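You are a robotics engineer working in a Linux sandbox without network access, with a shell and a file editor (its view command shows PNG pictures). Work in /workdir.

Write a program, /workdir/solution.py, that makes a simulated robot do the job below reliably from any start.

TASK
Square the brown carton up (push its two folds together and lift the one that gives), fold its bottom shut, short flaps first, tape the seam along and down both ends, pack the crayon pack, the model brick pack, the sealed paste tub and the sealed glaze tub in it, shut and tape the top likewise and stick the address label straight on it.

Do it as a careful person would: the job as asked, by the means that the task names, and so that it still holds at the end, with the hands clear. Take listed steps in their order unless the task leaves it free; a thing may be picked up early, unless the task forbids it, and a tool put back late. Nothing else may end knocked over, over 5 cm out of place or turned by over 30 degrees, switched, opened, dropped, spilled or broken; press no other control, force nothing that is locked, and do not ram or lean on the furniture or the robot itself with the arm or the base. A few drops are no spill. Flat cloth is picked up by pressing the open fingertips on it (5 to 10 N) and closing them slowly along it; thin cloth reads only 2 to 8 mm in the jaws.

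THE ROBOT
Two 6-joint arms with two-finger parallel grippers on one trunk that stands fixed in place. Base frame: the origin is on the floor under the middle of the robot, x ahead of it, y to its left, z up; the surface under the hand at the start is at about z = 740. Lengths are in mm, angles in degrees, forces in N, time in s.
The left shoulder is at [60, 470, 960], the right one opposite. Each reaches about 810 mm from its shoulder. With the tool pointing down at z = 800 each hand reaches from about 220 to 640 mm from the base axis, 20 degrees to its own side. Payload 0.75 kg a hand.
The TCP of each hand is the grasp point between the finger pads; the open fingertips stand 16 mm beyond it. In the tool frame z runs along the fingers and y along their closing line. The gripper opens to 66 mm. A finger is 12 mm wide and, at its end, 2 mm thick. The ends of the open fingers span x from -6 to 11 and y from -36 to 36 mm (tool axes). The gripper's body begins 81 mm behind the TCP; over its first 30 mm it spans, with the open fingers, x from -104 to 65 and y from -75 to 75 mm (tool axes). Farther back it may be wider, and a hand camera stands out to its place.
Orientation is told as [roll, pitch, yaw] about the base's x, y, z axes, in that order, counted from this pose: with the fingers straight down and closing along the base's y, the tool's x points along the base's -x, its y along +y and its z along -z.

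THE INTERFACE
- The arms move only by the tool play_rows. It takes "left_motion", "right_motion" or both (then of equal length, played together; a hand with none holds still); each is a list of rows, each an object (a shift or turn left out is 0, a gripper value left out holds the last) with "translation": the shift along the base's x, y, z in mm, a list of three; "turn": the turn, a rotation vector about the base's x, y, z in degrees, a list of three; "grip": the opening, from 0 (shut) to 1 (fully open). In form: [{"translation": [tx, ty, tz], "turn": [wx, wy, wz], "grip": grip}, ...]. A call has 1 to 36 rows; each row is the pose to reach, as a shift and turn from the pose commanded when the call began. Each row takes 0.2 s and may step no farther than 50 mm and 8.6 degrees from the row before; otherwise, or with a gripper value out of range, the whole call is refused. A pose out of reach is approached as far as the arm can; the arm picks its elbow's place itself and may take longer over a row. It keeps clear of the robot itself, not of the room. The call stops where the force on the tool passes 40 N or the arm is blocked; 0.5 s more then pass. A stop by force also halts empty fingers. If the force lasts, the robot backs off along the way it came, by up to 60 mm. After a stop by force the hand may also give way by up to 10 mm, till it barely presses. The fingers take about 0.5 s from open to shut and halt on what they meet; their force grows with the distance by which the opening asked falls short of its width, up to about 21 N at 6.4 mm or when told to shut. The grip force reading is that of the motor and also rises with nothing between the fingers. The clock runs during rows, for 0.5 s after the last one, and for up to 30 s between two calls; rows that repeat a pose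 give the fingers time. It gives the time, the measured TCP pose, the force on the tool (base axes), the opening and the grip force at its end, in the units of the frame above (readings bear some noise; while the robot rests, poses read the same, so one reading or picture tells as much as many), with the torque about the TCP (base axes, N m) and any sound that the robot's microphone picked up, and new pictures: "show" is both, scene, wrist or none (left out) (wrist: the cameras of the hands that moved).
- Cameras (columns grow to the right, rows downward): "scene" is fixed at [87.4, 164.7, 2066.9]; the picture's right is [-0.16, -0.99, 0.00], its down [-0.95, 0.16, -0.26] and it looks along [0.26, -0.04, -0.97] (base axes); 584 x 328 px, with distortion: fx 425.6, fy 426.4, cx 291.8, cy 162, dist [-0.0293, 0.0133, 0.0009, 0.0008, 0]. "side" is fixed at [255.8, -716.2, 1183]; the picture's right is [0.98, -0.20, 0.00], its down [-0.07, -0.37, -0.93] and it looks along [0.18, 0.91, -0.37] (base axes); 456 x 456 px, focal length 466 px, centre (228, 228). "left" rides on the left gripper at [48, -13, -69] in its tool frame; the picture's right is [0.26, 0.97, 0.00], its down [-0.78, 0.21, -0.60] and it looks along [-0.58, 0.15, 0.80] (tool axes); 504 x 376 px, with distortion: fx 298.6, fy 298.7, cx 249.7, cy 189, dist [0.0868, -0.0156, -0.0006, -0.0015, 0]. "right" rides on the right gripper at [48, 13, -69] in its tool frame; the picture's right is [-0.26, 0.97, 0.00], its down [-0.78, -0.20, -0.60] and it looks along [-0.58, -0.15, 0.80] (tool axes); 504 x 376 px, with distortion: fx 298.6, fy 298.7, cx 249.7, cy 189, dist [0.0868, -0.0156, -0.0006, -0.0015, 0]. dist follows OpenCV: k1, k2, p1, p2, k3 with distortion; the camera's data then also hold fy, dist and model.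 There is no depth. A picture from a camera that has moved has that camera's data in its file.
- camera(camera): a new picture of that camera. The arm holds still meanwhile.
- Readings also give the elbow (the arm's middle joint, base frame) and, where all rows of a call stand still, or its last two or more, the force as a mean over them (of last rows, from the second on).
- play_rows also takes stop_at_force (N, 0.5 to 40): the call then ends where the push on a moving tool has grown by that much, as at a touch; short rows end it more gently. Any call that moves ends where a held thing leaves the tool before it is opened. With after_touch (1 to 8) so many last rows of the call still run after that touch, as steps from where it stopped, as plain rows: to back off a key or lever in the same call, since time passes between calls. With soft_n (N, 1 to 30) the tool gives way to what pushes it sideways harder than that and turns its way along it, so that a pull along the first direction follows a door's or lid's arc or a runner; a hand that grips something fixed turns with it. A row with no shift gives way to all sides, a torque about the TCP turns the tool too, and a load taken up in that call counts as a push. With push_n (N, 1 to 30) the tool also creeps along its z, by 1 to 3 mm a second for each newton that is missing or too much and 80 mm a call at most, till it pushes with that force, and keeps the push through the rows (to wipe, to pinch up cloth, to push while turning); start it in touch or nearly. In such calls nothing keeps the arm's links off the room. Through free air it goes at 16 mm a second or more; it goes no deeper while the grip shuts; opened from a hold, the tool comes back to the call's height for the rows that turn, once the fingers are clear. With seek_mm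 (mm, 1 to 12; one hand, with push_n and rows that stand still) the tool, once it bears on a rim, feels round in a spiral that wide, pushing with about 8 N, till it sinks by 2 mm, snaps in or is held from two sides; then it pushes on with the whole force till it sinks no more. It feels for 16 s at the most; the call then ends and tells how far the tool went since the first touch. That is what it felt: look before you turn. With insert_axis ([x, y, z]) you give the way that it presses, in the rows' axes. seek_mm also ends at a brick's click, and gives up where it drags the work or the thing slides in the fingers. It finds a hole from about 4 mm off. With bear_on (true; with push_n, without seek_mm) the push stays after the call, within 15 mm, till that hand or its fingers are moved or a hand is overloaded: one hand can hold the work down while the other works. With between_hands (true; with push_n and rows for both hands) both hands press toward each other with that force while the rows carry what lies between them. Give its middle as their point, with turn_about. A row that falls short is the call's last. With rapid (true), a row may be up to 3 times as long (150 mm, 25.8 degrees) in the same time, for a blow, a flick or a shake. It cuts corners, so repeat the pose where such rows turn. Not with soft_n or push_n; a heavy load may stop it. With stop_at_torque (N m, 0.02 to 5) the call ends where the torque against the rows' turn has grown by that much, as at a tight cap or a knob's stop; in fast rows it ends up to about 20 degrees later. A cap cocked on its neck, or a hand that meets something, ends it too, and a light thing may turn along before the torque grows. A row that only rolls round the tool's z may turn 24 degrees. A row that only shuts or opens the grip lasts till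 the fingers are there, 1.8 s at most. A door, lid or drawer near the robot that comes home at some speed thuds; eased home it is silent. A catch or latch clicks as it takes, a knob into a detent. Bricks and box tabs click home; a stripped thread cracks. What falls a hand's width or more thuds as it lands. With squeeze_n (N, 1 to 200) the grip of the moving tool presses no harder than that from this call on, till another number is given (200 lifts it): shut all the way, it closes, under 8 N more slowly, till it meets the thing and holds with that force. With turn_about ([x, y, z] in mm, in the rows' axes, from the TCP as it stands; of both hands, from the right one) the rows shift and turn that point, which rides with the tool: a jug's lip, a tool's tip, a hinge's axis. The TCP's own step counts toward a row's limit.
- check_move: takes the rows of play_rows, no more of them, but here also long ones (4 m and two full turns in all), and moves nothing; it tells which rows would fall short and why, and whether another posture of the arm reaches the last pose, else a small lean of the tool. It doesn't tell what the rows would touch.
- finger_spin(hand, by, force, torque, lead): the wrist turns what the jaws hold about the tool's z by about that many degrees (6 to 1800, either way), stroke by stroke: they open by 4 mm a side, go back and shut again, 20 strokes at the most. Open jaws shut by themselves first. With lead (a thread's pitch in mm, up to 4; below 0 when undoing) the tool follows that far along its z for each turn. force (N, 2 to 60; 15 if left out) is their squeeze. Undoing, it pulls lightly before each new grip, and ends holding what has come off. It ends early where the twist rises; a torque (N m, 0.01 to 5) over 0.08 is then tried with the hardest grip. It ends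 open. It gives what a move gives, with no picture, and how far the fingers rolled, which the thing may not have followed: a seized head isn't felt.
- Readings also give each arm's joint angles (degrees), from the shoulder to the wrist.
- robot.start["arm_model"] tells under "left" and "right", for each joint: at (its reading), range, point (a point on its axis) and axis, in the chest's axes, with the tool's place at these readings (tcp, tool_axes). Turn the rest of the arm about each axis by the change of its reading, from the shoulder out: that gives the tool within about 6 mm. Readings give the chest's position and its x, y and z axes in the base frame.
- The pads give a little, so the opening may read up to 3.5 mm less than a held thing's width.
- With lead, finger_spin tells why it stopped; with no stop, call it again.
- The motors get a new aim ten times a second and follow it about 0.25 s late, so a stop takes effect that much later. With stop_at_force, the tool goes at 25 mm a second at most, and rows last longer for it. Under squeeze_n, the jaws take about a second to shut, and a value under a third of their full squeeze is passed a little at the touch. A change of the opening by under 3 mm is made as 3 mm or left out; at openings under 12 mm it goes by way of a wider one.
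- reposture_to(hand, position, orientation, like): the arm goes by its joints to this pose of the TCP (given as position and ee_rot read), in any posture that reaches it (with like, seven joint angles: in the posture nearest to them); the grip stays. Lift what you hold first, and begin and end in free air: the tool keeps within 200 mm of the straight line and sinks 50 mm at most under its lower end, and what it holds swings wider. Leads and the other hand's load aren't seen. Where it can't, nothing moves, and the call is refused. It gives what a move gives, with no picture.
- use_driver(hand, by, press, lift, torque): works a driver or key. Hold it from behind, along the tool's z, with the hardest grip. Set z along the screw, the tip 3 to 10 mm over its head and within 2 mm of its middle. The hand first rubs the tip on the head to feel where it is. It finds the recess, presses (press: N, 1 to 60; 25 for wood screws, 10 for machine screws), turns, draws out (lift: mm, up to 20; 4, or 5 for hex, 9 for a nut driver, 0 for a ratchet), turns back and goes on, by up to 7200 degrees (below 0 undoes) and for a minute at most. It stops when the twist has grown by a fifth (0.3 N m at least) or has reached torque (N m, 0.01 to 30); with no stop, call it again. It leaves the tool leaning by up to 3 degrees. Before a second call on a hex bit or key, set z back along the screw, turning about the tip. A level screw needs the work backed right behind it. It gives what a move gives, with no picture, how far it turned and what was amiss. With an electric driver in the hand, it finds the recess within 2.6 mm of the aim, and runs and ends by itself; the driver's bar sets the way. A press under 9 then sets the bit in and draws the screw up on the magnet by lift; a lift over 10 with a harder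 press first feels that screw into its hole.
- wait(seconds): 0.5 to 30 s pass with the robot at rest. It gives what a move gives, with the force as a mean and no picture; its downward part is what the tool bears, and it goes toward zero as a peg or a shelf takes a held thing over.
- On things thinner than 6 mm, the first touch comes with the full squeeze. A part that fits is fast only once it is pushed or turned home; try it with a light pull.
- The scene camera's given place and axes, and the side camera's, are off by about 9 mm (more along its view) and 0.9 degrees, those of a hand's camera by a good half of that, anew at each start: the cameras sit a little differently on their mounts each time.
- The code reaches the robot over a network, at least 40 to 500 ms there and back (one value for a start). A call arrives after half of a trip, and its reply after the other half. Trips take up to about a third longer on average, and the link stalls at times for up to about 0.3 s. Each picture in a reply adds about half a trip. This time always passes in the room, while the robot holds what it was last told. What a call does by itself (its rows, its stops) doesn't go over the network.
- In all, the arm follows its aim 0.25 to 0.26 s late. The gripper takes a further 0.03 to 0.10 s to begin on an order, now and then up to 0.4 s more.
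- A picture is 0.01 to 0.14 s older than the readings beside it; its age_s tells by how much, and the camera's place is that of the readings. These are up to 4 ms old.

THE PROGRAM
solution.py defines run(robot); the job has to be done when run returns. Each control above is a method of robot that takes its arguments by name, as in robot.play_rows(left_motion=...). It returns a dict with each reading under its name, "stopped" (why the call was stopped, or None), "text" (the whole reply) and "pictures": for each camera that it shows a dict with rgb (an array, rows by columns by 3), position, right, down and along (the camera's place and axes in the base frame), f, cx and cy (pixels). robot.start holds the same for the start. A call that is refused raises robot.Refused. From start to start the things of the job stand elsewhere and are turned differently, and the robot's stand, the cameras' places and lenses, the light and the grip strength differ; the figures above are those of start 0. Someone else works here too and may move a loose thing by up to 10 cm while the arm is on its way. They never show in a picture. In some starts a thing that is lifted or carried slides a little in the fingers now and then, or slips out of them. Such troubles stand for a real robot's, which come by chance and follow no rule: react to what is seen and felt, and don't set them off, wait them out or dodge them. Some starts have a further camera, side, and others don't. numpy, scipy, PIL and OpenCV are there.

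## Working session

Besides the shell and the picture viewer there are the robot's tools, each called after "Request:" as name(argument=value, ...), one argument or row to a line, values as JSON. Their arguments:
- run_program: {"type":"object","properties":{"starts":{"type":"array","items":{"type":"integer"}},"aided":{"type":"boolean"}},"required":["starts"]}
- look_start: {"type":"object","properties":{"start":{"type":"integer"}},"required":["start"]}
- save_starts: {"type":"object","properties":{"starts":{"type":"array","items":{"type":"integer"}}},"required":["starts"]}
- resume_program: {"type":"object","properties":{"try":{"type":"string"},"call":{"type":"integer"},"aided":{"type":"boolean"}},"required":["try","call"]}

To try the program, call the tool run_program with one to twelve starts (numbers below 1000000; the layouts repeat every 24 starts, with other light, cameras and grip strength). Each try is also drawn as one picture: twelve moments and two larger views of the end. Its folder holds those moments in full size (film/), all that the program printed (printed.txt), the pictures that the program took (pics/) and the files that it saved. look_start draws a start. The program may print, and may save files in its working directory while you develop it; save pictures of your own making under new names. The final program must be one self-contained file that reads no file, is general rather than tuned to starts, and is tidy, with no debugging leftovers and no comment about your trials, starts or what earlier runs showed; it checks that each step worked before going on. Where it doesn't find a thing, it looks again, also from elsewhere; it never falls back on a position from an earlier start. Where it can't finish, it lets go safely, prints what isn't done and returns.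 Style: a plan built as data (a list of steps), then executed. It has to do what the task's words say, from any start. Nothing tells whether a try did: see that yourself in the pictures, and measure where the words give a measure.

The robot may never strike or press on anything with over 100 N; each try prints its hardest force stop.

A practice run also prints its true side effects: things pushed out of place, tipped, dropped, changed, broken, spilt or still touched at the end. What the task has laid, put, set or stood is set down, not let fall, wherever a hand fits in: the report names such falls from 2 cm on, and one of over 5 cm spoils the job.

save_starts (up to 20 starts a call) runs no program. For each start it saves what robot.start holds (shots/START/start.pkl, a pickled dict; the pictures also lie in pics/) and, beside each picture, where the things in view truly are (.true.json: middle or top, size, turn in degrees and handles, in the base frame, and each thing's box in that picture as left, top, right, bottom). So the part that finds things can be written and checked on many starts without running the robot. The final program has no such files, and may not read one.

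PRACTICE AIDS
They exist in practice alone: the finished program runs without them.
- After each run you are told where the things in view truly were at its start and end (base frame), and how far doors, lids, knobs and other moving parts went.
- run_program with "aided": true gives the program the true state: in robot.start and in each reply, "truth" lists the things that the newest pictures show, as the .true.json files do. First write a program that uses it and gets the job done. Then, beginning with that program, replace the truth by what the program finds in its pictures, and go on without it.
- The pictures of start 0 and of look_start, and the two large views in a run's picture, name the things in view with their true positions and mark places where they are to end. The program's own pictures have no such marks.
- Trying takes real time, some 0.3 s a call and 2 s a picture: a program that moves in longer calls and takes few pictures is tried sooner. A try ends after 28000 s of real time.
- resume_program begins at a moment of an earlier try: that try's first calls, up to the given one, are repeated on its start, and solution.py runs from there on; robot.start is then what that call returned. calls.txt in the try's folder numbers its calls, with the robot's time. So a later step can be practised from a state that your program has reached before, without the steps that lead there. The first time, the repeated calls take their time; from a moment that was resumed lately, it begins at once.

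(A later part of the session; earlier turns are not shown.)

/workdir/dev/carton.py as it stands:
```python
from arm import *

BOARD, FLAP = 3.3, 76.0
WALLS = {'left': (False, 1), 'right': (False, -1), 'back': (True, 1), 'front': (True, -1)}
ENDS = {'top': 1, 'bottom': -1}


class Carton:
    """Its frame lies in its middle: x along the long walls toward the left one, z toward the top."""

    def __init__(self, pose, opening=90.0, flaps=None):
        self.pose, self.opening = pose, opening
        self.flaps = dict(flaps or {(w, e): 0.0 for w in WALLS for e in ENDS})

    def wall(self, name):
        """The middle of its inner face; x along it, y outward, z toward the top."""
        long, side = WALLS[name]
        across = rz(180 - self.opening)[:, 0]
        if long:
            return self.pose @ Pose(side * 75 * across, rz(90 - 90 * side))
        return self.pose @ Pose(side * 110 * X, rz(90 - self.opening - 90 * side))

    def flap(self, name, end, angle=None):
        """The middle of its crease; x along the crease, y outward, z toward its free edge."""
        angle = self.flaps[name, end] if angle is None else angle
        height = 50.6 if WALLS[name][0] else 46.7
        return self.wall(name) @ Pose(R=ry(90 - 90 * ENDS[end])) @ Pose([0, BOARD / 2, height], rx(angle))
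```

```bash
cd /workdir; cat src/carton.py src/sight.py
```

```text
from arm import *

# ---------------------------------------------------------------- the carton

BOARD, FLAP = 3.3, 76.0
LENGTH, WIDTH, HEIGHT = 226.6, 156.6, 104.6
WALLS = {'left': (False, 1), 'right': (False, -1), 'back': (True, 1), 'front': (True, -1)}
LONG, SHORT = ('front', 'back'), ('left', 'right')
ENDS = {'top': 1, 'bottom': -1}
CORNERS = A([(x, y, z) for x in (-.5, .5) for y in (-.5, .5) for z in (-.5, .5)])


def border(points):
    """A face's lines, anticlockwise as seen from outside: start, end and a point within."""
    return np.stack([points, np.roll(points, -1, 0), np.broadcast_to(points.mean(0), points.shape)], 1)


class Block:
    def __init__(self, pose, size):
        self.pose, self.size = pose, A(size, float)

    @property
    def corners(self):
        return self.pose(CORNERS * self.size)

    @property
    def borders(self):
        """Those of its two faces across y; each face's low one comes first."""
        return np.vstack([border(self.corners[face]) for face in ([0, 4, 5, 1], [6, 2, 3, 7])])


class Carton:
    """Its frame lies in its middle: x along the long walls toward the left one, z toward the top."""

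    def __init__(self, pose, opening=90.0, flaps=None):
        self.pose, self.opening = pose, opening
        self.flaps = dict(flaps or {(w, e): 0.0 for w in WALLS for e in ENDS})

    def at(self, pose):
        return Carton(pose, self.opening, self.flaps)

    def wall(self, name):
        """The middle of its inner face; x along it, y outward, z toward the top."""
        long, side = WALLS[name]
        across = rz(180 - self.opening)[:, 0]
        if long:
            return self.pose @ Pose(side * 75 * across, rz(90 - 90 * side))
        return self.pose @ Pose(side * 110 * X, rz(90 - self.opening - 90 * side))

    def flap(self, name, end, angle=None):
        """The middle of its crease; x along the crease, y outward, z toward its free edge."""
        angle = self.flaps[name, end] if angle is None else angle
        height = 50.6 if name in LONG else 46.7
        return self.wall(name) @ Pose(R=ry(90 - 90 * ENDS[end])) @ Pose([0, BOARD / 2, height], rx(angle))

    def leaf(self, name, end, angle=None):
        return Block(self.flap(name, end, angle) @ Pose([0, 0, FLAP / 2]), [213.2 if name in LONG else 143.2, BOARD, FLAP])

    def blocks(self):
        found = {}
        for name in WALLS:
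            found[name] = Block(self.wall(name) @ Pose([0, BOARD / 2, 0]), [220, BOARD, 101.2] if name in LONG else [150, BOARD, 93.4])
            for end in ENDS:
                found[name, end] = self.leaf(name, end)
        return found

    def shape(self, like=None):
        """Its lines, without those along folds that lie flat in like, and the blocks that may hide them."""
        like, blocks, lines = like or self, self.blocks(), []
        for key, block in blocks.items():
            if key in WALLS:
                plain = [k for k, end in ((0, 'bottom'), (2, 'top')) if abs(like.flaps[key, end]) < 20]
                plain += [1 if key in LONG else 3] * (like.opening < 20)
            else:
                plain = [0] * (abs(like.flaps[key]) < 20)
            lines.append(np.delete(block.borders, plain + [4 + (4 - k) % 4 for k in plain], 0))
        return np.vstack(lines), list(blocks.values())
from carton import *

# ---------------------------------------------------------------- pictures, and shapes fitted to their edges

# Ranges of hue, saturation and brightness, and the mix of red, green and blue that falls where the tint ends.
TINTS = {'card': ((15, 42), (.27, 1), (30, 255), (1.1, -.5, -.6)),
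         'orange': ((18, 39), (.7, 1), (60, 255), (1, 0, -1)),
         'red': ((-15, 14), (.55, 1), (45, 255), (1, -1.3, .3)),
         'yellow': ((38, 56), (.6, 1), (70, 255), (0, 1, -1)),
         'blue': ((200, 232), (.55, 1), (45, 255), (-1, 0, 1)),
         'green': ((80, 130), (.42, 1), (35, 255), (-.8, 1.2, -.4)),
         'white': ((-30, 330), (0, .2), (150, 255), (0, .3, .4)),
         'black': ((-30, 330), (0, 1), (0, 62), (-.3, -.4, -.3))}
SLOPES = 16


class View:
    """A picture freed of its lens's distortion; pose holds the camera's right, down and along."""

    def __init__(self, picture, pose):
        self.pose = pose
        self.f, self.centre = A([picture['f'], picture.get('fy', picture['f'])]), A([picture['cx'], picture['cy']])
        K = A([[self.f[0], 0, self.centre[0]], [0, self.f[1], self.centre[1]], [0, 0, 1]])
        self.size = A(picture['rgb'].shape[1::-1])
        maps = cv2.initUndistortRectifyMap(K, A(picture.get('dist', np.zeros(5)), float), None, K, tuple(self.size), cv2.CV_32FC1)
        self.rgb = cv2.remap(np.ascontiguousarray(picture['rgb']), *maps, cv2.INTER_CUBIC, borderMode=cv2.BORDER_REPLICATE)
        self.hsv = cv2.cvtColor(cv2.GaussianBlur(self.rgb.astype(np.float32), (0, 0), .8), cv2.COLOR_RGB2HSV)
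        self.hidden = np.any([(m < 9) | (m > n - 4) for m, n in zip(maps, self.size)], 0).astype(np.uint8)
        self.known_edges = {}

    def project(self, points):
        seen = (points - self.pose.p) @ self.pose.R
        return seen[..., :2] / np.maximum(seen[..., 2:], 5) * self.f + self.centre

    def depth(self, points):
        return (points - self.pose.p) @ self.pose.R[:, 2]

    def on_level(self, pixels, z):
        rays = np.insert((pixels - self.centre) / self.f, 2, 1, axis=-1) @ self.pose.R.T
        return self.pose.p + rays * ((z - self.pose.p[2]) / np.minimum(rays[..., 2:], -1e-3))

    def sample(self, image, pixels):
        at = np.clip(np.rint(pixels), 0, self.size - 1).astype(int)
        return image[at[..., 1], at[..., 0]]

    def shows(self, points):
        pixels = self.project(points)
        inside = ((pixels > 3) & (pixels < self.size - 4)).all(-1)
        return inside & (self.depth(points) > 20) & (self.sample(self.hidden, pixels) == 0)

    def hide_hull(self, points):
        hull = cv2.convexHull(np.clip(self.project(points), -4000, 4000).astype(np.int32))
        cv2.fillConvexPoly(self.hidden, hull, 1)
        cv2.polylines(self.hidden, [hull], True, 1, 7)

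    def hide_balls(self, middles, radii):
        for (u, v), depth, radius in zip(self.project(middles), self.depth(middles), radii):
            if depth > radius + 20:
                cv2.circle(self.hidden, (int(u), int(v)), int(radius * self.f[0] / depth + 3), 1, -1)

    def tinted(self, tint):
        shades = (self.hsv[..., 0] + 30) % 360 - 30, self.hsv[..., 1], self.hsv[..., 2]
        return np.all([(low <= s) & (s <= high + 1e-3) for s, (low, high) in zip(shades, TINTS[tint])], 0)

    def edges(self, tint):
        if tint not in self.known_edges:
            self.known_edges[tint] = Edges(self, tint)
        return self.known_edges[tint]


class Edges:
    """The points where a tint ends, with a table of the nearest one for each pixel and direction."""

    def __init__(self, view, tint):
        self.view = view
        signal = cv2.GaussianBlur(view.rgb.astype(np.float32) @ A(TINTS[tint][3], np.float32), (0, 0), 1)
        gx, gy = (cv2.Scharr(signal, -1, *d) / -32 for d in ((1, 0), (0, 1)))
        power, slope = np.hypot(gx, gy), np.arctan2(gy, gx)
        u, v = np.meshgrid(*(np.arange(n, dtype=np.float32) for n in view.size))
        back, ahead = (cv2.remap(power, u + k * np.cos(slope), v + k * np.sin(slope), cv2.INTER_LINEAR) for k in (-1, 1))
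        floor = np.maximum(max(1.4, 3.2 * np.median(power)), .25 * cv2.dilate(power, np.ones((7, 7))))
        near_tint = cv2.dilate(view.tinted(tint).astype(np.uint8), np.ones((7, 7))) > 0
        keep = (power > back) & (power >= ahead) & (power > floor) & near_tint & (view.hidden == 0)
        _, chains, sizes, _ = cv2.connectedComponentsWithStats(keep.astype(np.uint8))
        keep &= sizes[chains, 4] >= 7
        keep[0, 0] = True
        shift = np.clip(.5 * (back - ahead)[keep] / np.minimum((back + ahead - 2 * power)[keep], -1e-6), -.7, .7)
        self.points = np.column_stack([u[keep] + shift * np.cos(slope[keep]), v[keep] + shift * np.sin(slope[keep])])
        self.points[0] = -1000
        self.nearest = np.zeros((SLOPES, *keep.shape), np.int32)
        for k in range(SLOPES):
            chosen = np.abs(wrap(np.degrees(slope[keep]) - k * 360 / SLOPES)) < 25
            chosen[0] = True
            free = np.ones(keep.shape, np.uint8)
            free[keep] = ~chosen
            labels = cv2.distanceTransformWithLabels(free, cv2.DIST_L2, 5, labelType=cv2.DIST_LABEL_PIXEL)[1]
            self.nearest[k] = np.flatnonzero(chosen)[labels - 1]

    def misses(self, pixels, normals):
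        """For points of a line: how far the nearest like edge lies across it, and how far in all."""
        k = np.rint(np.arctan2(normals[..., 1], normals[..., 0]) / 2 / np.pi * SLOPES).astype(int) % SLOPES
        at = np.clip(np.rint(pixels), 0, self.view.size - 1).astype(int)
        off = self.points[self.nearest[k, at[..., 1], at[..., 0]]] - pixels
        across = (off * normals).sum(-1)
        along = np.abs(off[..., 0] * normals[..., 1] - off[..., 1] * normals[..., 0])
        return across, np.hypot(across, np.maximum(along - 1.5, 0))


def unscreened(eye, points, blocks):
    """Which points no block hides from the eye."""
    if not blocks:
        return np.ones(len(points), bool)
    middles, turns = A([b.pose.p for b in blocks]), A([b.pose.R for b in blocks])
    halves = A([b.size / 2 - .25 for b in blocks])[:, None]
    start, way = (eye - middles[:, None]) @ turns, (points - eye) @ turns + 1e-9
    first, second = (-halves - start) / way, (halves - start) / way
    enter, leave = np.minimum(first, second).max(2), np.maximum(first, second).min(2)
    return ~((enter < leave) & (enter < 1) & (leave > 0)).any(0)


def dots_on(view, lines, blocks, spacing=4):
    """Dots along those parts of the lines that show: line numbers, shares of the line, and the way outward in the picture."""
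    ends = view.project(lines)
    run = ends[:, 1] - ends[:, 0]
    length = np.linalg.norm(run, axis=1)
    normal = np.cross(lines[:, 1] - lines[:, 0], lines[:, 2] - lines[:, 0])
    facing = (normal * (view.pose.p - lines[:, 0])).sum(1) > 0
    counts = np.where(facing & (view.depth(lines) > 20).all(1) & (length > 1), np.minimum(length / spacing + .7, 150), 0).astype(int)
    number = np.repeat(np.arange(len(lines)), counts)
    share = (np.arange(len(number)) - np.repeat(np.cumsum(counts) - counts, counts) + .5) / counts[number]
    points = spots(lines, number, share)
    keep = view.shows(points)
    keep[keep] = unscreened(view.pose.p, points[keep], blocks)
    number = number[keep]
    return number, share[keep], run[number, ::-1] * [-1, 1] / length[number, None]


def spots(lines, number, share):
    return lines[..., number, 0, :] * (1 - share[:, None]) + lines[..., number, 1, :] * share[:, None]


def closeness(distance, blur):
    return np.exp(-.5 * np.minimum(distance / blur, 8) ** 2)


def support(sights, lines, blocks, blur=1.5):
    """How many dots of the lines lie on edges, and how many show at all."""
    found = shown = 0
    for edges in sights:
        number, share, normals = dots_on(edges.view, lines, blocks)
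        found += closeness(edges.misses(edges.view.project(spots(lines, number, share)), normals)[1], blur).sum()
        shown += len(number)
    return found, shown


class Fit:
    """Finds the x at which the lines of shape(x) lie on the pictures' edges; x is expected within spread of 0."""

    def __init__(self, sights, shape, spread, search=True, start=None):
        self.sights, self.shape, self.spread = sights, shape, A(spread, float)
        self.x = np.zeros(len(spread)) if start is None else A(start, float)
        self.sureness = np.zeros((len(spread),) * 2)
        if search:
            self.search(self.spread)
            self.search(self.spread / 4)
        for blurs in ((3, 2, 1.5, 1), (1.5, 1, 1, .8)):
            self.linearise(3)
            self.x = self.x + self.descend(np.zeros((1, len(self.x))), blurs)[0]
        self.found, self.shown = support(sights, *shape(self.x))
        self.share = self.found / max(self.shown, 1)

    def linearise(self, spacing):
        lines, blocks = self.shape(self.x)
        rates = A([self.shape(self.x + step * .05)[0] - lines for step in np.eye(len(self.x))]) / .05
        self.parts = []
        for edges in self.sights:
            number, share, normals = dots_on(edges.view, lines, blocks, spacing)
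            points, rate = spots(lines, number, share), spots(rates, number, share)
            pull = ((edges.view.project(points + rate * .05) - edges.view.project(points)) * normals).sum(-1) / .05
            self.parts.append((edges, points, rate, normals, pull))
        self.pull = np.hstack([part[-1] for part in self.parts])

    def misses(self, steps):
        pairs = [edges.misses(edges.view.project(points + np.tensordot(steps, rate, 1)), normals) for edges, points, rate, normals, _ in self.parts]
        return [np.hstack(column) for column in zip(*pairs)]

    def worth(self, steps, blur):
        return closeness(self.misses(steps)[1], blur).sum(1) - .5 * (((self.x + steps) / self.spread) ** 2).sum(1)

    def descend(self, steps, blurs):
        for blur in blurs:
            across, distance = self.misses(steps)
            weighed = (1 + (distance / blur / 1.6) ** 2)[:, None] ** -2 * self.pull / blur ** 2
            self.sureness = weighed[0] @ self.pull.T
            slope = (weighed @ across[..., None])[..., 0] - (self.x + steps) / self.spread ** 2
            steps = steps + np.linalg.solve(weighed @ self.pull.T + np.diag(self.spread ** -2), slope[..., None])[..., 0]
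        return steps

    def search(self, spread):
        self.linearise(8)
        if not self.pull.size:
            return
        blur = np.clip(np.sqrt(((self.pull * spread[:, None]) ** 2).sum(0).mean()) / 3, 2.5, 9)
        steps = np.random.default_rng(1).normal(size=(1500, len(spread))) * spread * np.linspace(0, 1.5, 1500)[:, None] ** .4
        worth = np.concatenate([self.worth(part, blur) for part in np.split(steps, 5)])
        steps = self.descend(steps[np.r_[0, np.argsort(-worth)[:40]]], np.geomspace(blur, 1.2, 9))
        self.x = self.x + steps[self.worth(steps, 1.5).argmax()]


def nudged(pose, x):
    """The pose shifted along x and y, turned about the vertical, raised, and tipped about x and y."""
    x = np.r_[x, np.zeros(6 - len(x))]
    return Pose(pose.p + x[[0, 1, 3]], turn([x[4], x[5], 0]) @ rz(x[2]) @ pose.R)


def ring(radius, z, middle=(0, 0), count=32):
    return A([radius * rz(a)[:, 0] for a in np.arange(count) * 360 / count]) + [*middle, z]


def outline(view, points):
    """The lines round a convex body as this view sees it."""
    hull = cv2.convexHull(view.project(points).astype(np.float32), clockwise=True, returnPoints=False)[:, 0]
    return border(points[hull])


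FINGER_CUTS = ((16, -2.1, 7.7, .3, 2.8), (-20, -14.4, 15.3, 3.5, 17.5), (-60, -24, 24, 3, 33))


def finger_corners(gap, side, cuts=FINGER_CUTS):
    return A([(x, side * (gap / 2 + y), z) for z, *ends in cuts for x in ends[:2] for y in ends[2:]])


def find_mount(picture, mount, gap):
    """Where the camera sits on its hand, from the outlines of the open fingers."""
    view = View(picture, mount)
    for spread in (5, 1.5):
        lines = np.vstack([outline(view, finger_corners(gap, side, FINGER_CUTS[:2])) for side in (-1, 1)])
        lines = lines[lines[:, :2, 2].max(1) > 0]
        fit = Fit([view.edges('black')], lambda x: (lines - x, []), [spread] * 3)
        view.pose = view.pose + fit.x
    return view.pose, fit
```

```bash
cd /workdir; cat src/world.py src/eyes.py; cat dev/viz.py dev/show.sh
```

```text
from sight import *

# ---------------------------------------------------------------- keeping clear

FINGER = A([(14.5, -.5, 6, 1.6, 1.5), (11, -1.2, 6.3, 2.6, 2.3), (6, -2.3, 6.6, 4, 3.2), (0, -3.5, 7, 5.5, 4.2), (-9, -5.3, 7.5, 7.8, 5.5),
            (-20, -7.5, 8.3, 10.5, 7), (-33, -8, 9, 13, 10), (-49, -9, 9, 15, 13), (-67, -10, 10, 16, 15)])
BODY = A([(0, y, -96, 17) for y in range(-60, 61, 20)] + [(50, y, -82, 18) for y in (-8, 8)]
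         + [(35, 0, -108, 22), (-45, 0, -112, 27), (-82, 0, -112, 28), (0, 0, -125, 36), (0, 0, -160, 36), (0, 0, -200, 42)], float)


def finger_balls(gap):
    return A([(x, side * (gap / 2 + y), z, r) for z, *xs, y, r in FINGER for x in xs for side in (-1, 1)])


def balls(arm, q, gap, fingers=True):
    """The arm, its hand and what that holds, as balls: middles and radii."""
    tool, elbow, wrist, _ = arm.chain(q + arm.error[:6])
    hand = np.vstack([BODY] + [finger_balls(gap)] * fingers + [arm.carried] * fingers)
    links = [elbow + (end - elbow) * k for end, ks in ((wrist, (0, .17, .34, .5, .67, .84)), (arm.shoulder, (.2, .4, .6, .8))) for k in ks]
    return arm.base(arm.error)(np.vstack([tool(hand[:, :3]), links])), np.r_[hand[:, 3], [36] * len(links)]


class Space:
    """What one arm has to keep clear of."""

    def __init__(self, arm, blocks, other=None, gap=None):
        self.arm, self.gap = arm, arm.gap if gap is None else gap
        self.names = list(blocks) + ['other arm']
        self.middles = A([b.pose.p for b in blocks.values()])
        self.axes = A([b.pose.R for b in blocks.values()])
        self.halves = A([b.size / 2 for b in blocks.values()])
        self.other = other

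    def distances(self, q, fingers=True):
        points, radii = balls(self.arm, q, self.gap, fingers)
        over = np.abs((points - self.middles[:, None]) @ self.axes) - self.halves[:, None]
        found = (np.linalg.norm(np.maximum(over, 0), axis=2) + np.minimum(over.max(2), 0) - radii).min(1)
        if self.other is None:
            return found
        return np.r_[found, (np.linalg.norm(points[:, None] - self.other[0], axis=2) - self.other[1] - radii[:, None]).min()]

    def clearance(self, q, fingers=True):
        return self.distances(q, fingers).min()

    def free(self, a, b, need):
        """Whether the straight way in joint space keeps the clearance that need asks for."""
        reach = np.abs(b - a) @ [12, 12, 9, 4, 4.5, 2]
        done = 0.0
        while done < 1:
            q = a + (b - a) * done
            spare = self.clearance(q) - need(q)
            if spare < 0:
                return False
            done += max(spare, 6) / max(reach, 1)
        return True

    def route(self, start, goal, margin=25):
        """Joint angles to pass through, found by growing a tree from either end."""
        weight = A([3, 3, 2, .7, 1, .5])
        ends = [(q, self.clearance(q) - 1.5, self.arm.fk(q).p) for q in (start, goal)]

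        def need(q):
            p = self.arm.fk(q).p
            return min([margin] + [c + .12 * np.linalg.norm(p - at) for _, c, at in ends])

        if self.free(start, goal, need):
            return [goal]
        chance = np.random.default_rng(0)
        trees = [[(start, None)], [(goal, None)]]
        for i in range(1500):
            aim = np.clip(start + (goal - start) * chance.random() + chance.normal(size=6) * (15 + i / 8) * A([.6, .6, .6, 1, 1, 1]), *(LIMITS + [4, -4]).T)
            tips = []
            for tree in trees:
                near = min(tree, key=lambda node: np.linalg.norm((node[0] - aim) * weight))
                for share in (1, .4, .15):
                    q = near[0] + (aim - near[0]) * share
                    if self.free(near[0], q, need):
                        tree.append((q, near))
                        tips += [tree[-1]] * (share == 1)
                        break
            if len(tips) == 2:
                way = branch(tips[0])[::-1] + branch(tips[1])[1:]
                short = [0]
                while short[-1] < len(way) - 1:
                    short.append(next(k for k in range(len(way) - 1, short[-1], -1) if k == short[-1] + 1 or self.free(way[short[-1]], way[k], need)))
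                return [way[k] for k in short[1:]]
        raise Unreachable(f'no free way for the {self.arm.name} arm')


def branch(node):
    return [node[0]] + branch(node[1]) if node else []
from world import *

# ---------------------------------------------------------------- getting about, looking, and learning the arms' errors

ARM_SPREAD = A([1, 1, 1, 3, 3, 3, 6, 6, 6, .4, .4])
MOUNT_SPREAD = A([.6, .5, .6, .25, .25, .25])
ROOM = {'table': Block(Pose([600, 0, TABLE - 100]), [1600, 2000, 200]),
        'bench': Block(Pose([-120, 0, 735]), [600, 2000, 200]),
        'leaflet': Block(Pose([790, -75, 850], ry(36)), [150, 750, 380]),
        'left side': Block(Pose([700, 700, 1000]), [1000, 200, 800]),
        'right side': Block(Pose([600, -740, TABLE]), [800, 400, 110])}


def flat_carton(x, y, yaw):
    return Carton(Pose([x, y, TABLE + 5.9], rz(yaw) @ np.column_stack([Y, Z, X])), 2.0)


def offset_of(pose, other):
    """The nudge that takes other to pose."""
    shift, twist = pose.p - other.p, turn_of(pose.R @ other.R.T)
    return A([shift[0], shift[1], twist[2], shift[2], twist[0], twist[1]])


def follow(arm, path, near):
    track = [arm.ik(path[0], near)]
    for a, b in zip(path, path[1:]):
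        count = int(max(A(a.apart(b)) / [15, 4])) + 1
        track += [None] * count
        for k in range(count):
            track[k - count] = arm.ik(a.toward(b, (k + 1) / count), track[k - count - 1])
    return A(track)


def postures(arm, path):
    """The joint angles along a path, for each way of bending the wrist that can follow it."""
    try:
        q = arm.ik(path[0])
        tracks = [follow(arm, path, near) for near in (q, A([*q[:3], wrap(q[3] + 180), -q[4], wrap(q[5] + 180)]))]
    except Unreachable:
        return []
    return [t for t in tracks if min(map(room, t)) > 1 and np.abs(np.diff(t, axis=0)).max(initial=0) < 45]


def gaze(arm, at, bearing, rise, distance, roll=0):
    """The hand's pose that shows a place clear of the fingers, from that bearing and angle of rise."""
    ray = -rz(bearing) @ ry(-rise) @ X
    camera = axes(ray, rz(bearing) @ ry(-rise) @ Z) @ rz(roll) @ rx(-10)
    return Pose(at - ray * distance, camera) @ arm.mount.inv()


class Eyes(Rig):
    def __init__(self, robot):
        super().__init__(robot)
        self.things = {'all on the table': Block(Pose([600, 0, TABLE]), [800, 1200, 160])}
        self.carton = None
        self.scene_error = Pose()

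    def other(self, arm):
        return self.L if arm is self.R else self.R

    def space(self, arm, gap=None, extra=None):
        blocks = {**ROOM, **self.things, **(self.carton.blocks() if self.carton else {}), **(extra or {})}
        other = self.other(arm)
        return Space(arm, blocks, balls(other, other.goal, other.gap), gap)

    def travel(self, arm, path, gap=None, extra=None):
        """Through free air to the first pose of a path, in a posture that can follow the rest."""
        tracks = postures(arm, path if isinstance(path, list) else [path])
        if not tracks:
            raise Unreachable(f'the {arm.name} arm cannot reach')
        best = max(tracks, key=lambda t: min(20, *map(room, t)) - np.abs(t[0] - arm.goal).sum() / 100)
        self.go(arm, best[0], gap, extra)

    def go(self, arm, q, gap=None, extra=None):
        way = self.space(arm, gap, extra).route(arm.goal, q)
        if gap is not None and abs(gap - arm.gap) > 1.5:
            self.grip({arm: gap})
        for via in way:
            self.swing({arm: via})
        self.sync(arm, q)

    def park(self, *arms):
        for arm in arms or self.arms:
            place = tip_at([290, -430 * arm.side, 1030], tilt(0, 10))
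            if arm.target.apart(place)[0] > 60:
                self.travel(arm, place)

    def look(self, arm, at, bearing=None, rise=60, distance=330, margin=35, extra=None):
        """A picture of a place from the reachable spot nearest to the one asked for."""
        bearing = bearing_of(arm.shoulder - at) if bearing is None else bearing
        space = self.space(arm, None if arm.load else 66, extra)
        changes = np.random.default_rng(2).normal(size=(900, 4)) * np.linspace(0, 1, 900)[:, None] ** .7
        for change in sorted(changes, key=np.linalg.norm):
            b, r, d, roll = A([bearing, rise, distance, 0]) + change * [25, 12, 45, 50]
            found = [t[0] for t in postures(arm, [gaze(arm, at, b, min(r, 100), d, roll)]) if room(t[0]) > 8 and abs(t[0, 4]) > 8]
            found = [q for q in found if space.clearance(q) > margin]
            if found:
                self.go(arm, min(found, key=lambda q: np.abs(q - arm.goal).sum()), None if arm.load else 66, extra)
                return self.view(arm)
        raise Unreachable(f'no place for the {arm.name} hand to look from')

    def picture(self, camera):
        reply = self.robot.camera(camera=camera)
        if 'left_position' in reply:
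            self.read(reply)
        return reply['pictures'][camera]

    def view(self, arm):
        picture = self.picture(arm.name)
        view = View(picture, arm.pose @ arm.mount)
        for side in (-1, 1):
            view.hide_hull(arm.pose(finger_corners(arm.gap, side)))
        view.hide_balls(*balls(self.other(arm), self.other(arm).q, self.other(arm).gap))
        return view

    def overview(self):
        picture = self.picture('scene')
        view = View(picture, Pose(picture['position'], np.column_stack([picture[k] for k in ('right', 'down', 'along')])) @ self.scene_error)
        for arm in self.arms:
            view.hide_balls(*balls(arm, arm.q, arm.gap))
        return view

    def spot_flat_carton(self, view):
        """Where a card-coloured rectangle of its size fits best on the table."""
        grid = np.stack(np.meshgrid(np.arange(80, 900, 5.), np.arange(-600, 500, 5.), [TABLE + 12], indexing='ij'), -1)[:, :, 0]
        level = ((view.sample(view.tinted('card'), view.project(grid)) * 2. - 1) * view.shows(grid)).astype(np.float32)
        found = []
        for yaw in range(-60, 61, 4):
            within = (np.abs(np.stack(np.meshgrid(*[np.arange(-260, 261, 5.)] * 2, indexing='ij'), -1) @ rz(yaw)[:2, :2]) - [126, 184]).max(-1)
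            score = cv2.filter2D(level, -1, np.float32(2 * (within < 0) - 1.) * (within < 20), borderType=cv2.BORDER_CONSTANT)
            found.append((score.max(), *grid.reshape(-1, 3)[score.argmax(), :2], yaw))
        score, *place = max(found)
        return flat_carton(*place) if score > 1800 else None

    def find_flat_carton(self):
        looks = [self.overview] + [lambda arm=arm, y=y: self.look(arm, A([430, y, TABLE]), rise=75, distance=480, margin=70)
                                   for arm, y in ((self.R, -100), (self.L, 50), (self.R, -250))]
        for look in looks:
            carton = self.spot_flat_carton(look())
            if carton:
                return carton
        raise Failed('the flat carton is not in sight')

    def telling_postures(self, arm, carton, count):
        """Postures to see the carton from, chosen so that together they tell most about the joints' errors."""
        space, chance, choices = self.space(arm, 66), np.random.default_rng(3), []
        for _ in range(3000):
            pose = gaze(arm, carton.pose.p, *chance.uniform([-180, 42, 330, -180], [180, 90, 450, 180]))
            for q in (t[0] for t in postures(arm, [pose])):
                if len(choices) < 70 and room(q) > 14 and abs(q[4]) > 15 and space.clearance(q) > 75:
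                    held = pose.inv() @ carton.pose
                    rates = A([offset_of(arm.fk(q, arm.error + e) @ held, carton.pose) for e in np.diag(ARM_SPREAD * .01)]) * 100
                    choices.append((q, rates / [.6, .6, .15, .6, .2, .2]))
        known, chosen = np.eye(11), []
        for _ in range(min(count, len(choices))):
            q, rates = choices.pop(int(np.argmax([np.linalg.slogdet(known + r @ r.T)[1] for _, r in choices])))
            known += rates @ rates.T
            chosen.append(q)
        order = [arm.goal]
        while chosen:
            order.append(chosen.pop(int(np.argmin([np.abs(q - order[-1]).sum() for q in chosen]))))
        return order[1:]

    def calibrate(self):
        """Learns each arm's joint and base errors from pictures of the flat carton."""
        for arm in self.arms:
            self.sync(arm, arm.q)
        self.park()
        self.grip({arm: 66 for arm in self.arms})
        carton, sightings, mounts = self.find_flat_carton(), [], {}
        for arm in (self.R, self.L):
            seen = []
            for q in self.telling_postures(arm, carton, 9):
                self.go(arm, q)
                picture = self.picture(arm.name)
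                seen.append((arm.q, picture, *find_mount(picture, arm.mount, arm.gap)))
            good = [mount.p for _, _, mount, fit in seen if fit.share > .6]
            if len(good) < 3:
                raise Failed('the fingers do not show clearly')
            mounts[arm] = arm.mount = Pose(np.median(good, 0), arm.mount.R)
            self.park(arm)
            for q, picture, _, _ in seen:
                tool = arm.fk(q)
                view = View(picture, tool @ arm.mount)
                for side in (-1, 1):
                    view.hide_hull(tool(finger_corners(66, side)))
                fits = [Fit([view.edges('card')], lambda x: carton.at(nudged(carton.pose, x)).shape(), A([26, 26, 5, 12, 3, 3]) * k) for k in (1, .4, 1.8)]
                fit = max(fits, key=lambda f: f.found - .4 * f.shown)
                if fit.share > .6 and fit.found > 90:
                    doubt = 9 * np.linalg.inv(fit.sureness + np.diag(fit.spread ** -2)) + np.diag([.35, .35, .06, .35, .06, .06]) ** 2
                    sightings.append((arm, q, view.pose.inv() @ nudged(carton.pose, fit.x), np.linalg.cholesky(np.linalg.inv(doubt))))
        self.carton = self.adjust(carton, sightings, mounts)
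        view = self.overview()
        wrong = lambda x: view.pose @ Pose(x[:3], turn(x[3:])).inv() @ view.pose.inv()
        fit = Fit([view.edges('card')], lambda x: self.carton.at(wrong(x) @ self.carton.pose).shape(), [7, 7, 12, .8, .8, .8])
        if fit.share > .5:
            self.scene_error = self.scene_error @ Pose(fit.x[:3], turn(fit.x[3:]))

    def adjust(self, carton, sightings, mounts):
        """Sets the errors at which all sightings agree on one place of the carton, and gives the carton there."""
        share = {self.L: slice(3, 20), self.R: slice(20, 37)}
        spread = np.r_[100, 100, 30, ARM_SPREAD, MOUNT_SPREAD, ARM_SPREAD, MOUNT_SPREAD]

        def mount(arm, x):
            e = x[share[arm]]
            return Pose(mounts[arm].p + e[11:14], turn(e[14:]) @ mounts[arm].R)

        def misfits(x):
            lying = nudged(carton.pose, x[:3])
            return A([offset_of(arm.fk(q, x[share[arm]][:11]) @ mount(arm, x) @ seen, lying) @ weight for arm, q, seen, weight in sightings])

        while min(sum(s[0] is arm for s in sightings) for arm in self.arms) >= 6:
            x = least_squares(lambda x: np.r_[misfits(x).ravel(), x / spread], np.zeros(37), x_scale=spread).x
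            misfit = np.sqrt((misfits(x) ** 2).mean(1))
            self.note('calibration misfits', misfit)
            if misfit.max() < 2.2:
                for arm in self.arms:
                    arm.error, arm.mount = x[share[arm]][:11], mount(arm, x)
                return carton.at(nudged(carton.pose, x[:3]))
            del sightings[misfit.argmax()]
        raise Failed('the pictures of the flat carton do not agree')
import sys; sys.path.insert(0,'/workdir/src')
from sight import *
import pickle,glob,time
np.set_printoptions(suppress=True,linewidth=200,precision=1)
def draw(edges,lines,blocks=(),text='',flip=False,k=1,pts=True):
    v=edges.view; im=v.rgb[:,:,::-1].copy(); im[v.hidden>0]=im[v.hidden>0]//2+[60,0,0]
    im=cv2.resize(im,None,fx=k,fy=k,interpolation=cv2.INTER_CUBIC); S=lambda p:np.rint((p+.5)*k-.5).astype(int)
    if pts:
        p=S(edges.points[1:]).clip(0,A(im.shape[1::-1])-1); im[p[:,1],p[:,0]]=(255,255,255)
    n,s,nm=dots_on(v,lines,list(blocks)); px=v.project(spots(lines,n,s)); d=edges.misses(px,nm)[1]
    for p,e in zip(S(px),d): cv2.circle(im,(int(p[0]),int(p[1])),1,(0,255,0) if e<1.5 else (255,0,255),-1)
    if flip: im=np.ascontiguousarray(im[::-1,::-1])
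    cv2.putText(im,text,(4,14),0,.5,(0,255,255),1); return im
def sheet(tiles,cols,scale=1,name='/workdir/m.png'):
    h=max(t.shape[0] for t in tiles); w=max(t.shape[1] for t in tiles); W=np.zeros((h*-(-len(tiles)//cols),w*cols,3),np.uint8)
    for i,t in enumerate(tiles): W[i//cols*h:i//cols*h+t.shape[0],i%cols*w:i%cols*w+t.shape[1]]=t
    cv2.imwrite(name,cv2.resize(W,None,fx=scale,fy=scale,interpolation=cv2.INTER_AREA))
def mount0(h):
    s=1 if h=='left' else -1
    al=unit([-0.5765,0.152*s,0.8028]); return Pose([48.1,-12.8*s,-69.7],axes(al,np.cross(al,[0.2556*s,0.9668,0])))
HAND_LENS=dict(f=298.6,fy=298.7,cx=249.7,cy=189.0,dist=[0.0868,-0.0156,-0.0006,-0.0015,0])
def true_carton(now,prev=None):
    obs=[]; c=Carton(Pose(),90,prev.flaps if prev else None); c.opening=prev.opening if prev else 90
    for n,t in now.items():
        w=n.split()[2:]
        if not n.startswith('brown carton') or 'now' not in t: continue
        if w[1]=='wall': c.opening=180-t['now'] if w[0]=='back' else t['now']; obs.append((w[0],None,t))
        else: c.flaps[w[0],w[1]]=t['now']; obs.append((w[0],w[1],t))
    if len(obs)<2: return None
    def pts():
        return A([p for w,e,t in obs for F in [c.flap(w,e) if e else c.wall(w)] for p in ([F([0,0,38]),F.p] if e else [F([0,1.65,0])])])
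    P=pts(); Q=A([p for w,e,t in obs for p in ([t['centre'],t['pivot']] if e else [t['centre']])],float)
    if len(P)<3: return None
    R=Rotation.align_vectors(Q-Q.mean(0),P-P.mean(0))[0].as_matrix(); c.pose=Pose(Q.mean(0)-R@P.mean(0),R); c.rms=np.abs(pts()-Q).max(); c.seen={(w,e) for w,e,t in obs}; return c
def load(f):
    d=pickle.load(open(f,'rb')); v=View.__new__(View); v.rgb=cv2.imdecode(d['rgb'],1); v.hidden=np.unpackbits(d['hidden'])[:v.rgb[...,0].size].reshape(v.rgb.shape[:2])
    v.pose,v.f,v.centre,v.size,v.known_edges=d['pose'],d['f'],d['centre'],A(v.rgb.shape[1::-1]),{}
    v.hsv=cv2.cvtColor(cv2.GaussianBlur(v.rgb.astype(np.float32),(0,0),.8),cv2.COLOR_RGB2HSV); v.truth,v.carton,v.d,v.id=d['truth'],d['carton'],d,f[-8:-4]; return v
#!/bin/bash
# show.sh cols scale [glob]
cd /workdir; D=$(ls -d runs/*start*|sort -V|tail -1); cut -c1-230 $D/log.txt | tail -${N:-50}; rm -f m.png; python3 dev/mont.py $1 $2 $D/${3:-v*.png} 2>/dev/null
```

Request:
run_program(
  starts=[22,0,11],
  aided=true,
)

```text
start 22: the program crashed; ended at 207 s after 105 calls; force stops 0; side effects: none; picture: runs/070_start22/film.png
truly, at the start (base frame, mm): crayon pack middle [305.0, 290.0, 758.0], turned -90.0 degrees; brown carton inside top [350.0, -10.0, 818.0], turned -90.0 degrees; model brick pack middle [395.0, 200.0, 765.0], turned -90.0 degrees; sealed paste tub middle [395.0, 310.0, 768.0], turned -90.0 degrees; sealed glaze tub middle [305.0, 182.0, 767.0], turned -90.0 degrees; address label middle [529.0, 245.0, 815.0], turned -90.0 degrees; label feeder middle [555.0, 245.0, 777.0], turned -90.0 degrees; brown carton left bottom flap middle [310.0, 25.0, 748.0], turned to 0.0 degrees (shut 90.0, open 0.0); brown carton front bottom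 flap middle [306.0, -10.0, 742.0], turned to 0.0 degrees (shut 90.0, open 0.0); brown carton left wall middle [395.0, 25.0, 748.0], turned to 2.0 degrees (shut 90.0, open 0.0); order parts board middle [350.0, 250.0, 744.0], turned -90.0 degrees; brown carton back wall middle [395.0, -160.0, 751.0], turned to 178.0 degrees (shut 90.0, open 0.0); brown carton back bottom flap middle [306.0, -160.0, 751.0], turned to 0.0 degrees (shut 90.0, open 0.0); brown carton left top flap middle [480.0, 25.0, 748.0], turned to 0.0 degrees (shut 90.0, open 0.0); brown carton front top flap middle [484.0, -10.0, 742.0], turned to 0.0 degrees (shut 90.0, open 0.0); brown carton right bottom flap middle [310.0, -195.0, 744.0], turned to -0.0 degrees (shut 90.0, open 0.0)
truly, at the end (base frame, mm): brown carton middle [395.0, -10.0, 742.0], turned -90.0 degrees; crayon pack middle [305.0, 290.0, 758.0], turned -90.0 degrees; brown carton inside top [351.0, -10.0, 818.0], turned -90.0 degrees; model brick pack middle [395.0, 200.0, 765.0], turned -90.0 degrees; sealed paste tub middle [395.0, 310.0, 768.0], turned -90.0 degrees; sealed glaze tub middle [305.0, 182.0, 767.0], turned -90.0 degrees; address label middle [529.0, 245.0, 815.0], turned -90.0 degrees; red tape gun middle [421.0, -395.0, 769.0], turned 0.0 degrees; order parts board middle [350.0, 250.0, 744.0], turned -90.0 degrees; brown carton right bottom flap middle [310.0, -195.0, 744.0], turned to 0.0 degrees (shut 90.0, open 0.0); folded t-shirt middle [420.0, -663.0, 771.0], turned -89.0 degrees; brown carton right wall middle [395.0, -195.0, 744.0], turned to 2.0 degrees (shut 90.0, open 0.0); brown carton back bottom flap middle [306.0, -160.0, 751.0], turned to 0.0 degrees (shut 90.0, open 0.0); folded t-shirt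 middle [429.0, -658.0, 750.0], turned -91.0 degrees; brown carton back wall middle [395.0, -160.0, 751.0], turned to 178.0 degrees (shut 90.0, open 0.0); brown carton right top flap middle [480.0, -195.0, 744.0], turned to 0.0 degrees (shut 90.0, open 0.0)
truly, parts that move: brown carton left bottom flap turns from 90 (shut) to 0 (open) degrees: 0 at the start, 0 to 0 on the way, 0 at the end; brown carton front bottom flap turns from 90 (shut) to 0 (open) degrees: 0 at the start, 0 to 0 on the way, 0 at the end; brown carton left wall turns from 90 (shut) to 0 (open) degrees: 2 at the start, 2 to 2 on the way, 2 at the end; brown carton back wall turns from 90 (shut) to 0 (open) degrees: 178 at the start, 178 to 178 on the way, 178 at the end; brown carton back bottom flap turns from 90 (shut) to 0 (open) degrees: 0 at the start, 0 to 0 on the way, 0 at the end; brown carton left top flap turns from 90 (shut) to 0 (open) degrees: 0 at the start, 0 to 0 on the way, 0 at the end; brown carton front top flap turns from 90 (shut) to 0 (open) degrees: 0 at the start, 0 to 0 on the way, 0 at the end; brown carton right bottom flap turns from 90 (shut) to 0 (open) degrees: -0 at the start, -0 to -0 on the way, 0 at the end
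Traceback (most recent call last):
  File "solution.py", line 15, in run
    b.park(b.other(a)); z=b.carton.pose.p+[0,60*-a.side,0]; b.travel(a,tip_at([z[0],z[1],800],tilt(0,0)),gap=0)
                                                            ~~~~~~~~^^^^^^^^^^^^^^^^^^^^^^^^^^^^^^^^^^^^^^^^^^^
  File "/workdir/src/eyes.py", line 70, in travel
    raise Unreachable(f'the {arm.name} arm cannot reach')
arm.Unreachable: the left arm cannot reach

start 0: the program ran to its end; ended at 237 s after 115 calls; force stops 0; side effects: none; picture: runs/070_start0/film.png
truly, at the start (base frame, mm): crayon pack middle [321.0, 333.0, 758.0], turned -97.0 degrees; brown carton inside top [365.0, 36.0, 818.0], turned -119.0 degrees; model brick pack middle [400.0, 233.0, 765.0], turned -97.0 degrees; sealed paste tub middle [412.0, 342.0, 768.0], turned -97.0 degrees; sealed glaze tub middle [308.0, 225.0, 767.0], turned -97.0 degrees; address label middle [533.0, 363.0, 815.0], turned -101.0 degrees; order parts board middle [361.0, 288.0, 744.0], turned -97.0 degrees; brown carton back bottom flap middle [253.0, -73.0, 751.0], turned to 0.0 degrees (shut 90.0, open 0.0); label feeder middle [558.0, 357.0, 777.0], turned -101.0 degrees; brown carton back wall middle [330.0, -117.0, 751.0], turned to 178.0 degrees (shut 90.0, open 0.0); brown carton right bottom flap middle [239.0, -105.0, 744.0], turned to -0.0 degrees (shut 90.0, open 0.0); brown carton front bottom flap middle [326.0, 58.0, 742.0], turned to 0.0 degrees (shut 90.0, open 0.0); brown carton left bottom flap middle [347.0, 86.0, 748.0], turned to 0.0 degrees (shut 90.0, open 0.0); brown carton right wall middle [313.0, -147.0, 744.0], turned to 2.0 degrees (shut 90.0, open 0.0); brown carton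 left wall middle [421.0, 45.0, 748.0], turned to 2.0 degrees (shut 90.0, open 0.0); brown carton back top flap middle [408.0, -160.0, 751.0], turned to 0.0 degrees (shut 90.0, open 0.0)
truly, at the end (base frame, mm): crayon pack middle [321.0, 333.0, 758.0], turned -97.0 degrees; brown carton inside top [365.0, 36.0, 818.0], turned -120.0 degrees; model brick pack middle [400.0, 233.0, 765.0], turned -97.0 degrees; sealed paste tub middle [412.0, 342.0, 768.0], turned -97.0 degrees; sealed glaze tub middle [308.0, 225.0, 767.0], turned -97.0 degrees; address label middle [533.0, 363.0, 815.0], turned -101.0 degrees; brown carton left wall middle [421.0, 44.0, 748.0], turned to 2.0 degrees (shut 90.0, open 0.0); brown carton front bottom flap middle [327.0, 57.0, 742.0], turned to 0.0 degrees (shut 90.0, open 0.0); brown carton left bottom flap middle [348.0, 86.0, 748.0], turned to 0.0 degrees (shut 90.0, open 0.0); brown carton front top flap middle [481.0, -30.0, 742.0], turned to 0.0 degrees (shut 90.0, open 0.0); brown carton left top flap middle [495.0, 2.0, 748.0], turned to 0.0 degrees (shut 90.0, open 0.0); brown carton back wall middle [330.0, -117.0, 751.0], turned to 178.0 degrees (shut 90.0, open 0.0); brown carton back bottom flap middle [253.0, -73.0, 751.0], turned to 0.0 degrees (shut 90.0, open 0.0); brown carton right wall middle [312.0, -148.0, 744.0], turned to 2.0 degrees (shut 90.0, open 0.0); brown carton back top flap middle [407.0, -161.0, 751.0], turned to 0.0 degrees (shut 90.0, open 0.0); brown carton right bottom flap middle [239.0, -105.0, 744.0], turned to -0.0 degrees (shut 90.0, open 0.0)
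truly, parts that move: brown carton back bottom flap turns from 90 (shut) to 0 (open) degrees: 0 at the start, 0 to 0 on the way, 0 at the end; brown carton back wall turns from 90 (shut) to 0 (open) degrees: 178 at the start, 178 to 178 on the way, 178 at the end; brown carton right bottom flap turns from 90 (shut) to 0 (open) degrees: -0 at the start, -0 to -0 on the way, -0 at the end; brown carton front bottom flap turns from 90 (shut) to 0 (open) degrees: 0 at the start, 0 to 0 on the way, 0 at the end; brown carton left bottom flap turns from 90 (shut) to 0 (open) degrees: 0 at the start, 0 to 0 on the way, 0 at the end; brown carton right wall turns from 90 (shut) to 0 (open) degrees: 2 at the start, 2 to 2 on the way, 2 at the end; brown carton left wall turns from 90 (shut) to 0 (open) degrees: 2 at the start, 2 to 2 on the way, 2 at the end; brown carton back top flap turns from 90 (shut) to 0 (open) degrees: 0 at the start, 0 to 0 on the way, 0 at the end

start 11: the program crashed; ended at 50 s after 26 calls; force stops 0; side effects: none; picture: runs/070_start11/film.png
truly, at the start (base frame, mm): crayon pack middle [312.0, 319.0, 758.0], turned -107.0 degrees; brown carton inside top [303.0, -26.0, 818.0], turned -92.0 degrees; model brick pack middle [371.0, 206.0, 765.0], turned -107.0 degrees; sealed paste tub middle [403.0, 312.0, 768.0], turned -107.0 degrees; sealed glaze tub middle [280.0, 216.0, 767.0], turned -107.0 degrees; address label middle [523.0, 280.0, 815.0], turned -77.0 degrees; brown carton left wall middle [349.0, 7.0, 748.0], turned to 2.0 degrees (shut 90.0, open 0.0); brown carton left top flap middle [433.0, 4.0, 748.0], turned to 0.0 degrees (shut 90.0, open 0.0); brown carton front top flap middle [436.0,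 -31.0, 742.0], turned to 0.0 degrees (shut 90.0, open 0.0); brown carton left bottom flap middle [264.0, 10.0, 748.0], turned to 0.0 degrees (shut 90.0, open 0.0); label feeder middle [548.0, 286.0, 777.0], turned -77.0 degrees; brown carton front bottom flap middle [258.0, -25.0, 742.0], turned to 0.0 degrees (shut 90.0, open 0.0); brown carton back wall middle [341.0, -178.0, 751.0], turned to 178.0 degrees (shut 90.0, open 0.0); brown carton back top flap middle [430.0, -181.0, 751.0], turned to 0.0 degrees (shut 90.0, open 0.0); brown carton back bottom flap middle [253.0, -174.0, 751.0], turned to 0.0 degrees (shut 90.0, open 0.0); order parts board middle [343.0, 267.0, 744.0], turned -107.0 degrees
truly, at the end (base frame, mm): brown carton middle [347.0, -28.0, 742.0], turned -92.0 degrees; crayon pack middle [312.0, 319.0, 758.0], turned -107.0 degrees; brown carton inside top [303.0, -26.0, 818.0], turned -92.0 degrees; model brick pack middle [371.0, 206.0, 765.0], turned -107.0 degrees; sealed paste tub middle [403.0, 312.0, 768.0], turned -107.0 degrees; sealed glaze tub middle [280.0, 216.0, 767.0], turned -107.0 degrees; address label middle [523.0, 280.0, 815.0], turned -77.0 degrees; brown carton back bottom flap middle [253.0, -174.0, 751.0], turned to 0.0 degrees (shut 90.0, open 0.0); brown carton front bottom flap middle [258.0, -25.0, 742.0], turned to 0.0 degrees (shut 90.0, open 0.0); brown carton right bottom flap middle [255.0, -210.0, 744.0], turned to -0.0 degrees (shut 90.0, open 0.0); brown carton left bottom flap middle [264.0, 10.0, 748.0], turned to 0.0 degrees (shut 90.0, open 0.0); brown carton back wall middle [341.0, -178.0, 751.0], turned to 178.0 degrees (shut 90.0, open 0.0); brown carton right wall middle [340.0, -213.0, 744.0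], turned to 2.0 degrees (shut 90.0, open 0.0); brown carton left wall middle [349.0, 7.0, 748.0], turned to 2.0 degrees (shut 90.0, open 0.0); order parts board middle [343.0, 267.0, 744.0], turned -107.0 degrees; brown carton back top flap middle [430.0, -181.0, 751.0], turned to 0.0 degrees (shut 90.0, open 0.0)
truly, parts that move: brown carton left wall turns from 90 (shut) to 0 (open) degrees: 2 at the start, 2 to 2 on the way, 2 at the end; brown carton left top flap turns from 90 (shut) to 0 (open) degrees: 0 at the start, 0 to 0 on the way, 0 at the end; brown carton front top flap turns from 90 (shut) to 0 (open) degrees: 0 at the start, 0 to 0 on the way, 0 at the end; brown carton left bottom flap turns from 90 (shut) to 0 (open) degrees: 0 at the start, 0 to 0 on the way, 0 at the end; brown carton front bottom flap turns from 90 (shut) to 0 (open) degrees: 0 at the start, 0 to 0 on the way, 0 at the end; brown carton back wall turns from 90 (shut) to 0 (open) degrees: 178 at the start, 178 to 178 on the way, 178 at the end; brown carton back top flap turns from 90 (shut) to 0 (open) degrees: 0 at the start, 0 to 0 on the way, 0 at the end; brown carton back bottom flap turns from 90 (shut) to 0 (open) degrees: 0 at the start, 0 to 0 on the way, 0 at the end
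Traceback (most recent call last):
  File "solution.py", line 6, in run
    t0=time.time(); b=J(robot); b.calibrate(); say('cal %.0fs'%(time.time()-t0),b.robot.n,'calls');
                                ~~~~~~~~~~~^^
  File "/workdir/src/eyes.py", line 174, in calibrate
    self.go(arm, q)
    ~~~~~~~^^^^^^^^
  File "/workdir/src/eyes.py", line 80, in go
    self.sync(arm, q)
    ~~~~~~~~~^^^^^^^^
  File "/workdir/src/arm.py", line 215, in sync
    self.read(self.robot.reposture_to(hand=arm.name, position=arm.aim.p.tolist(), orientation=angles.tolist(), like=np.insert(q, 2, 0).tolist()))
              ~~~~~~~~~~~~~~~~~~~~~~~^^^^^^^^^^^^^^^^^^^^^^^^^^^^^^^^^^^^^^^^^^^^^^^^^^^^^^^^^^^^^^^^^^^^^^^^^^^^^^^^^^^^^^^^^^^^^^^^^^^^^^^^^^^
  File "/workdir/dev/harness.py", line 14, in g
    def g(*a,**kw): s.n+=1; return f(*a,**kw)
                                   ~^^^^^^^^^
Refused: it found no way there; nothing moved
```

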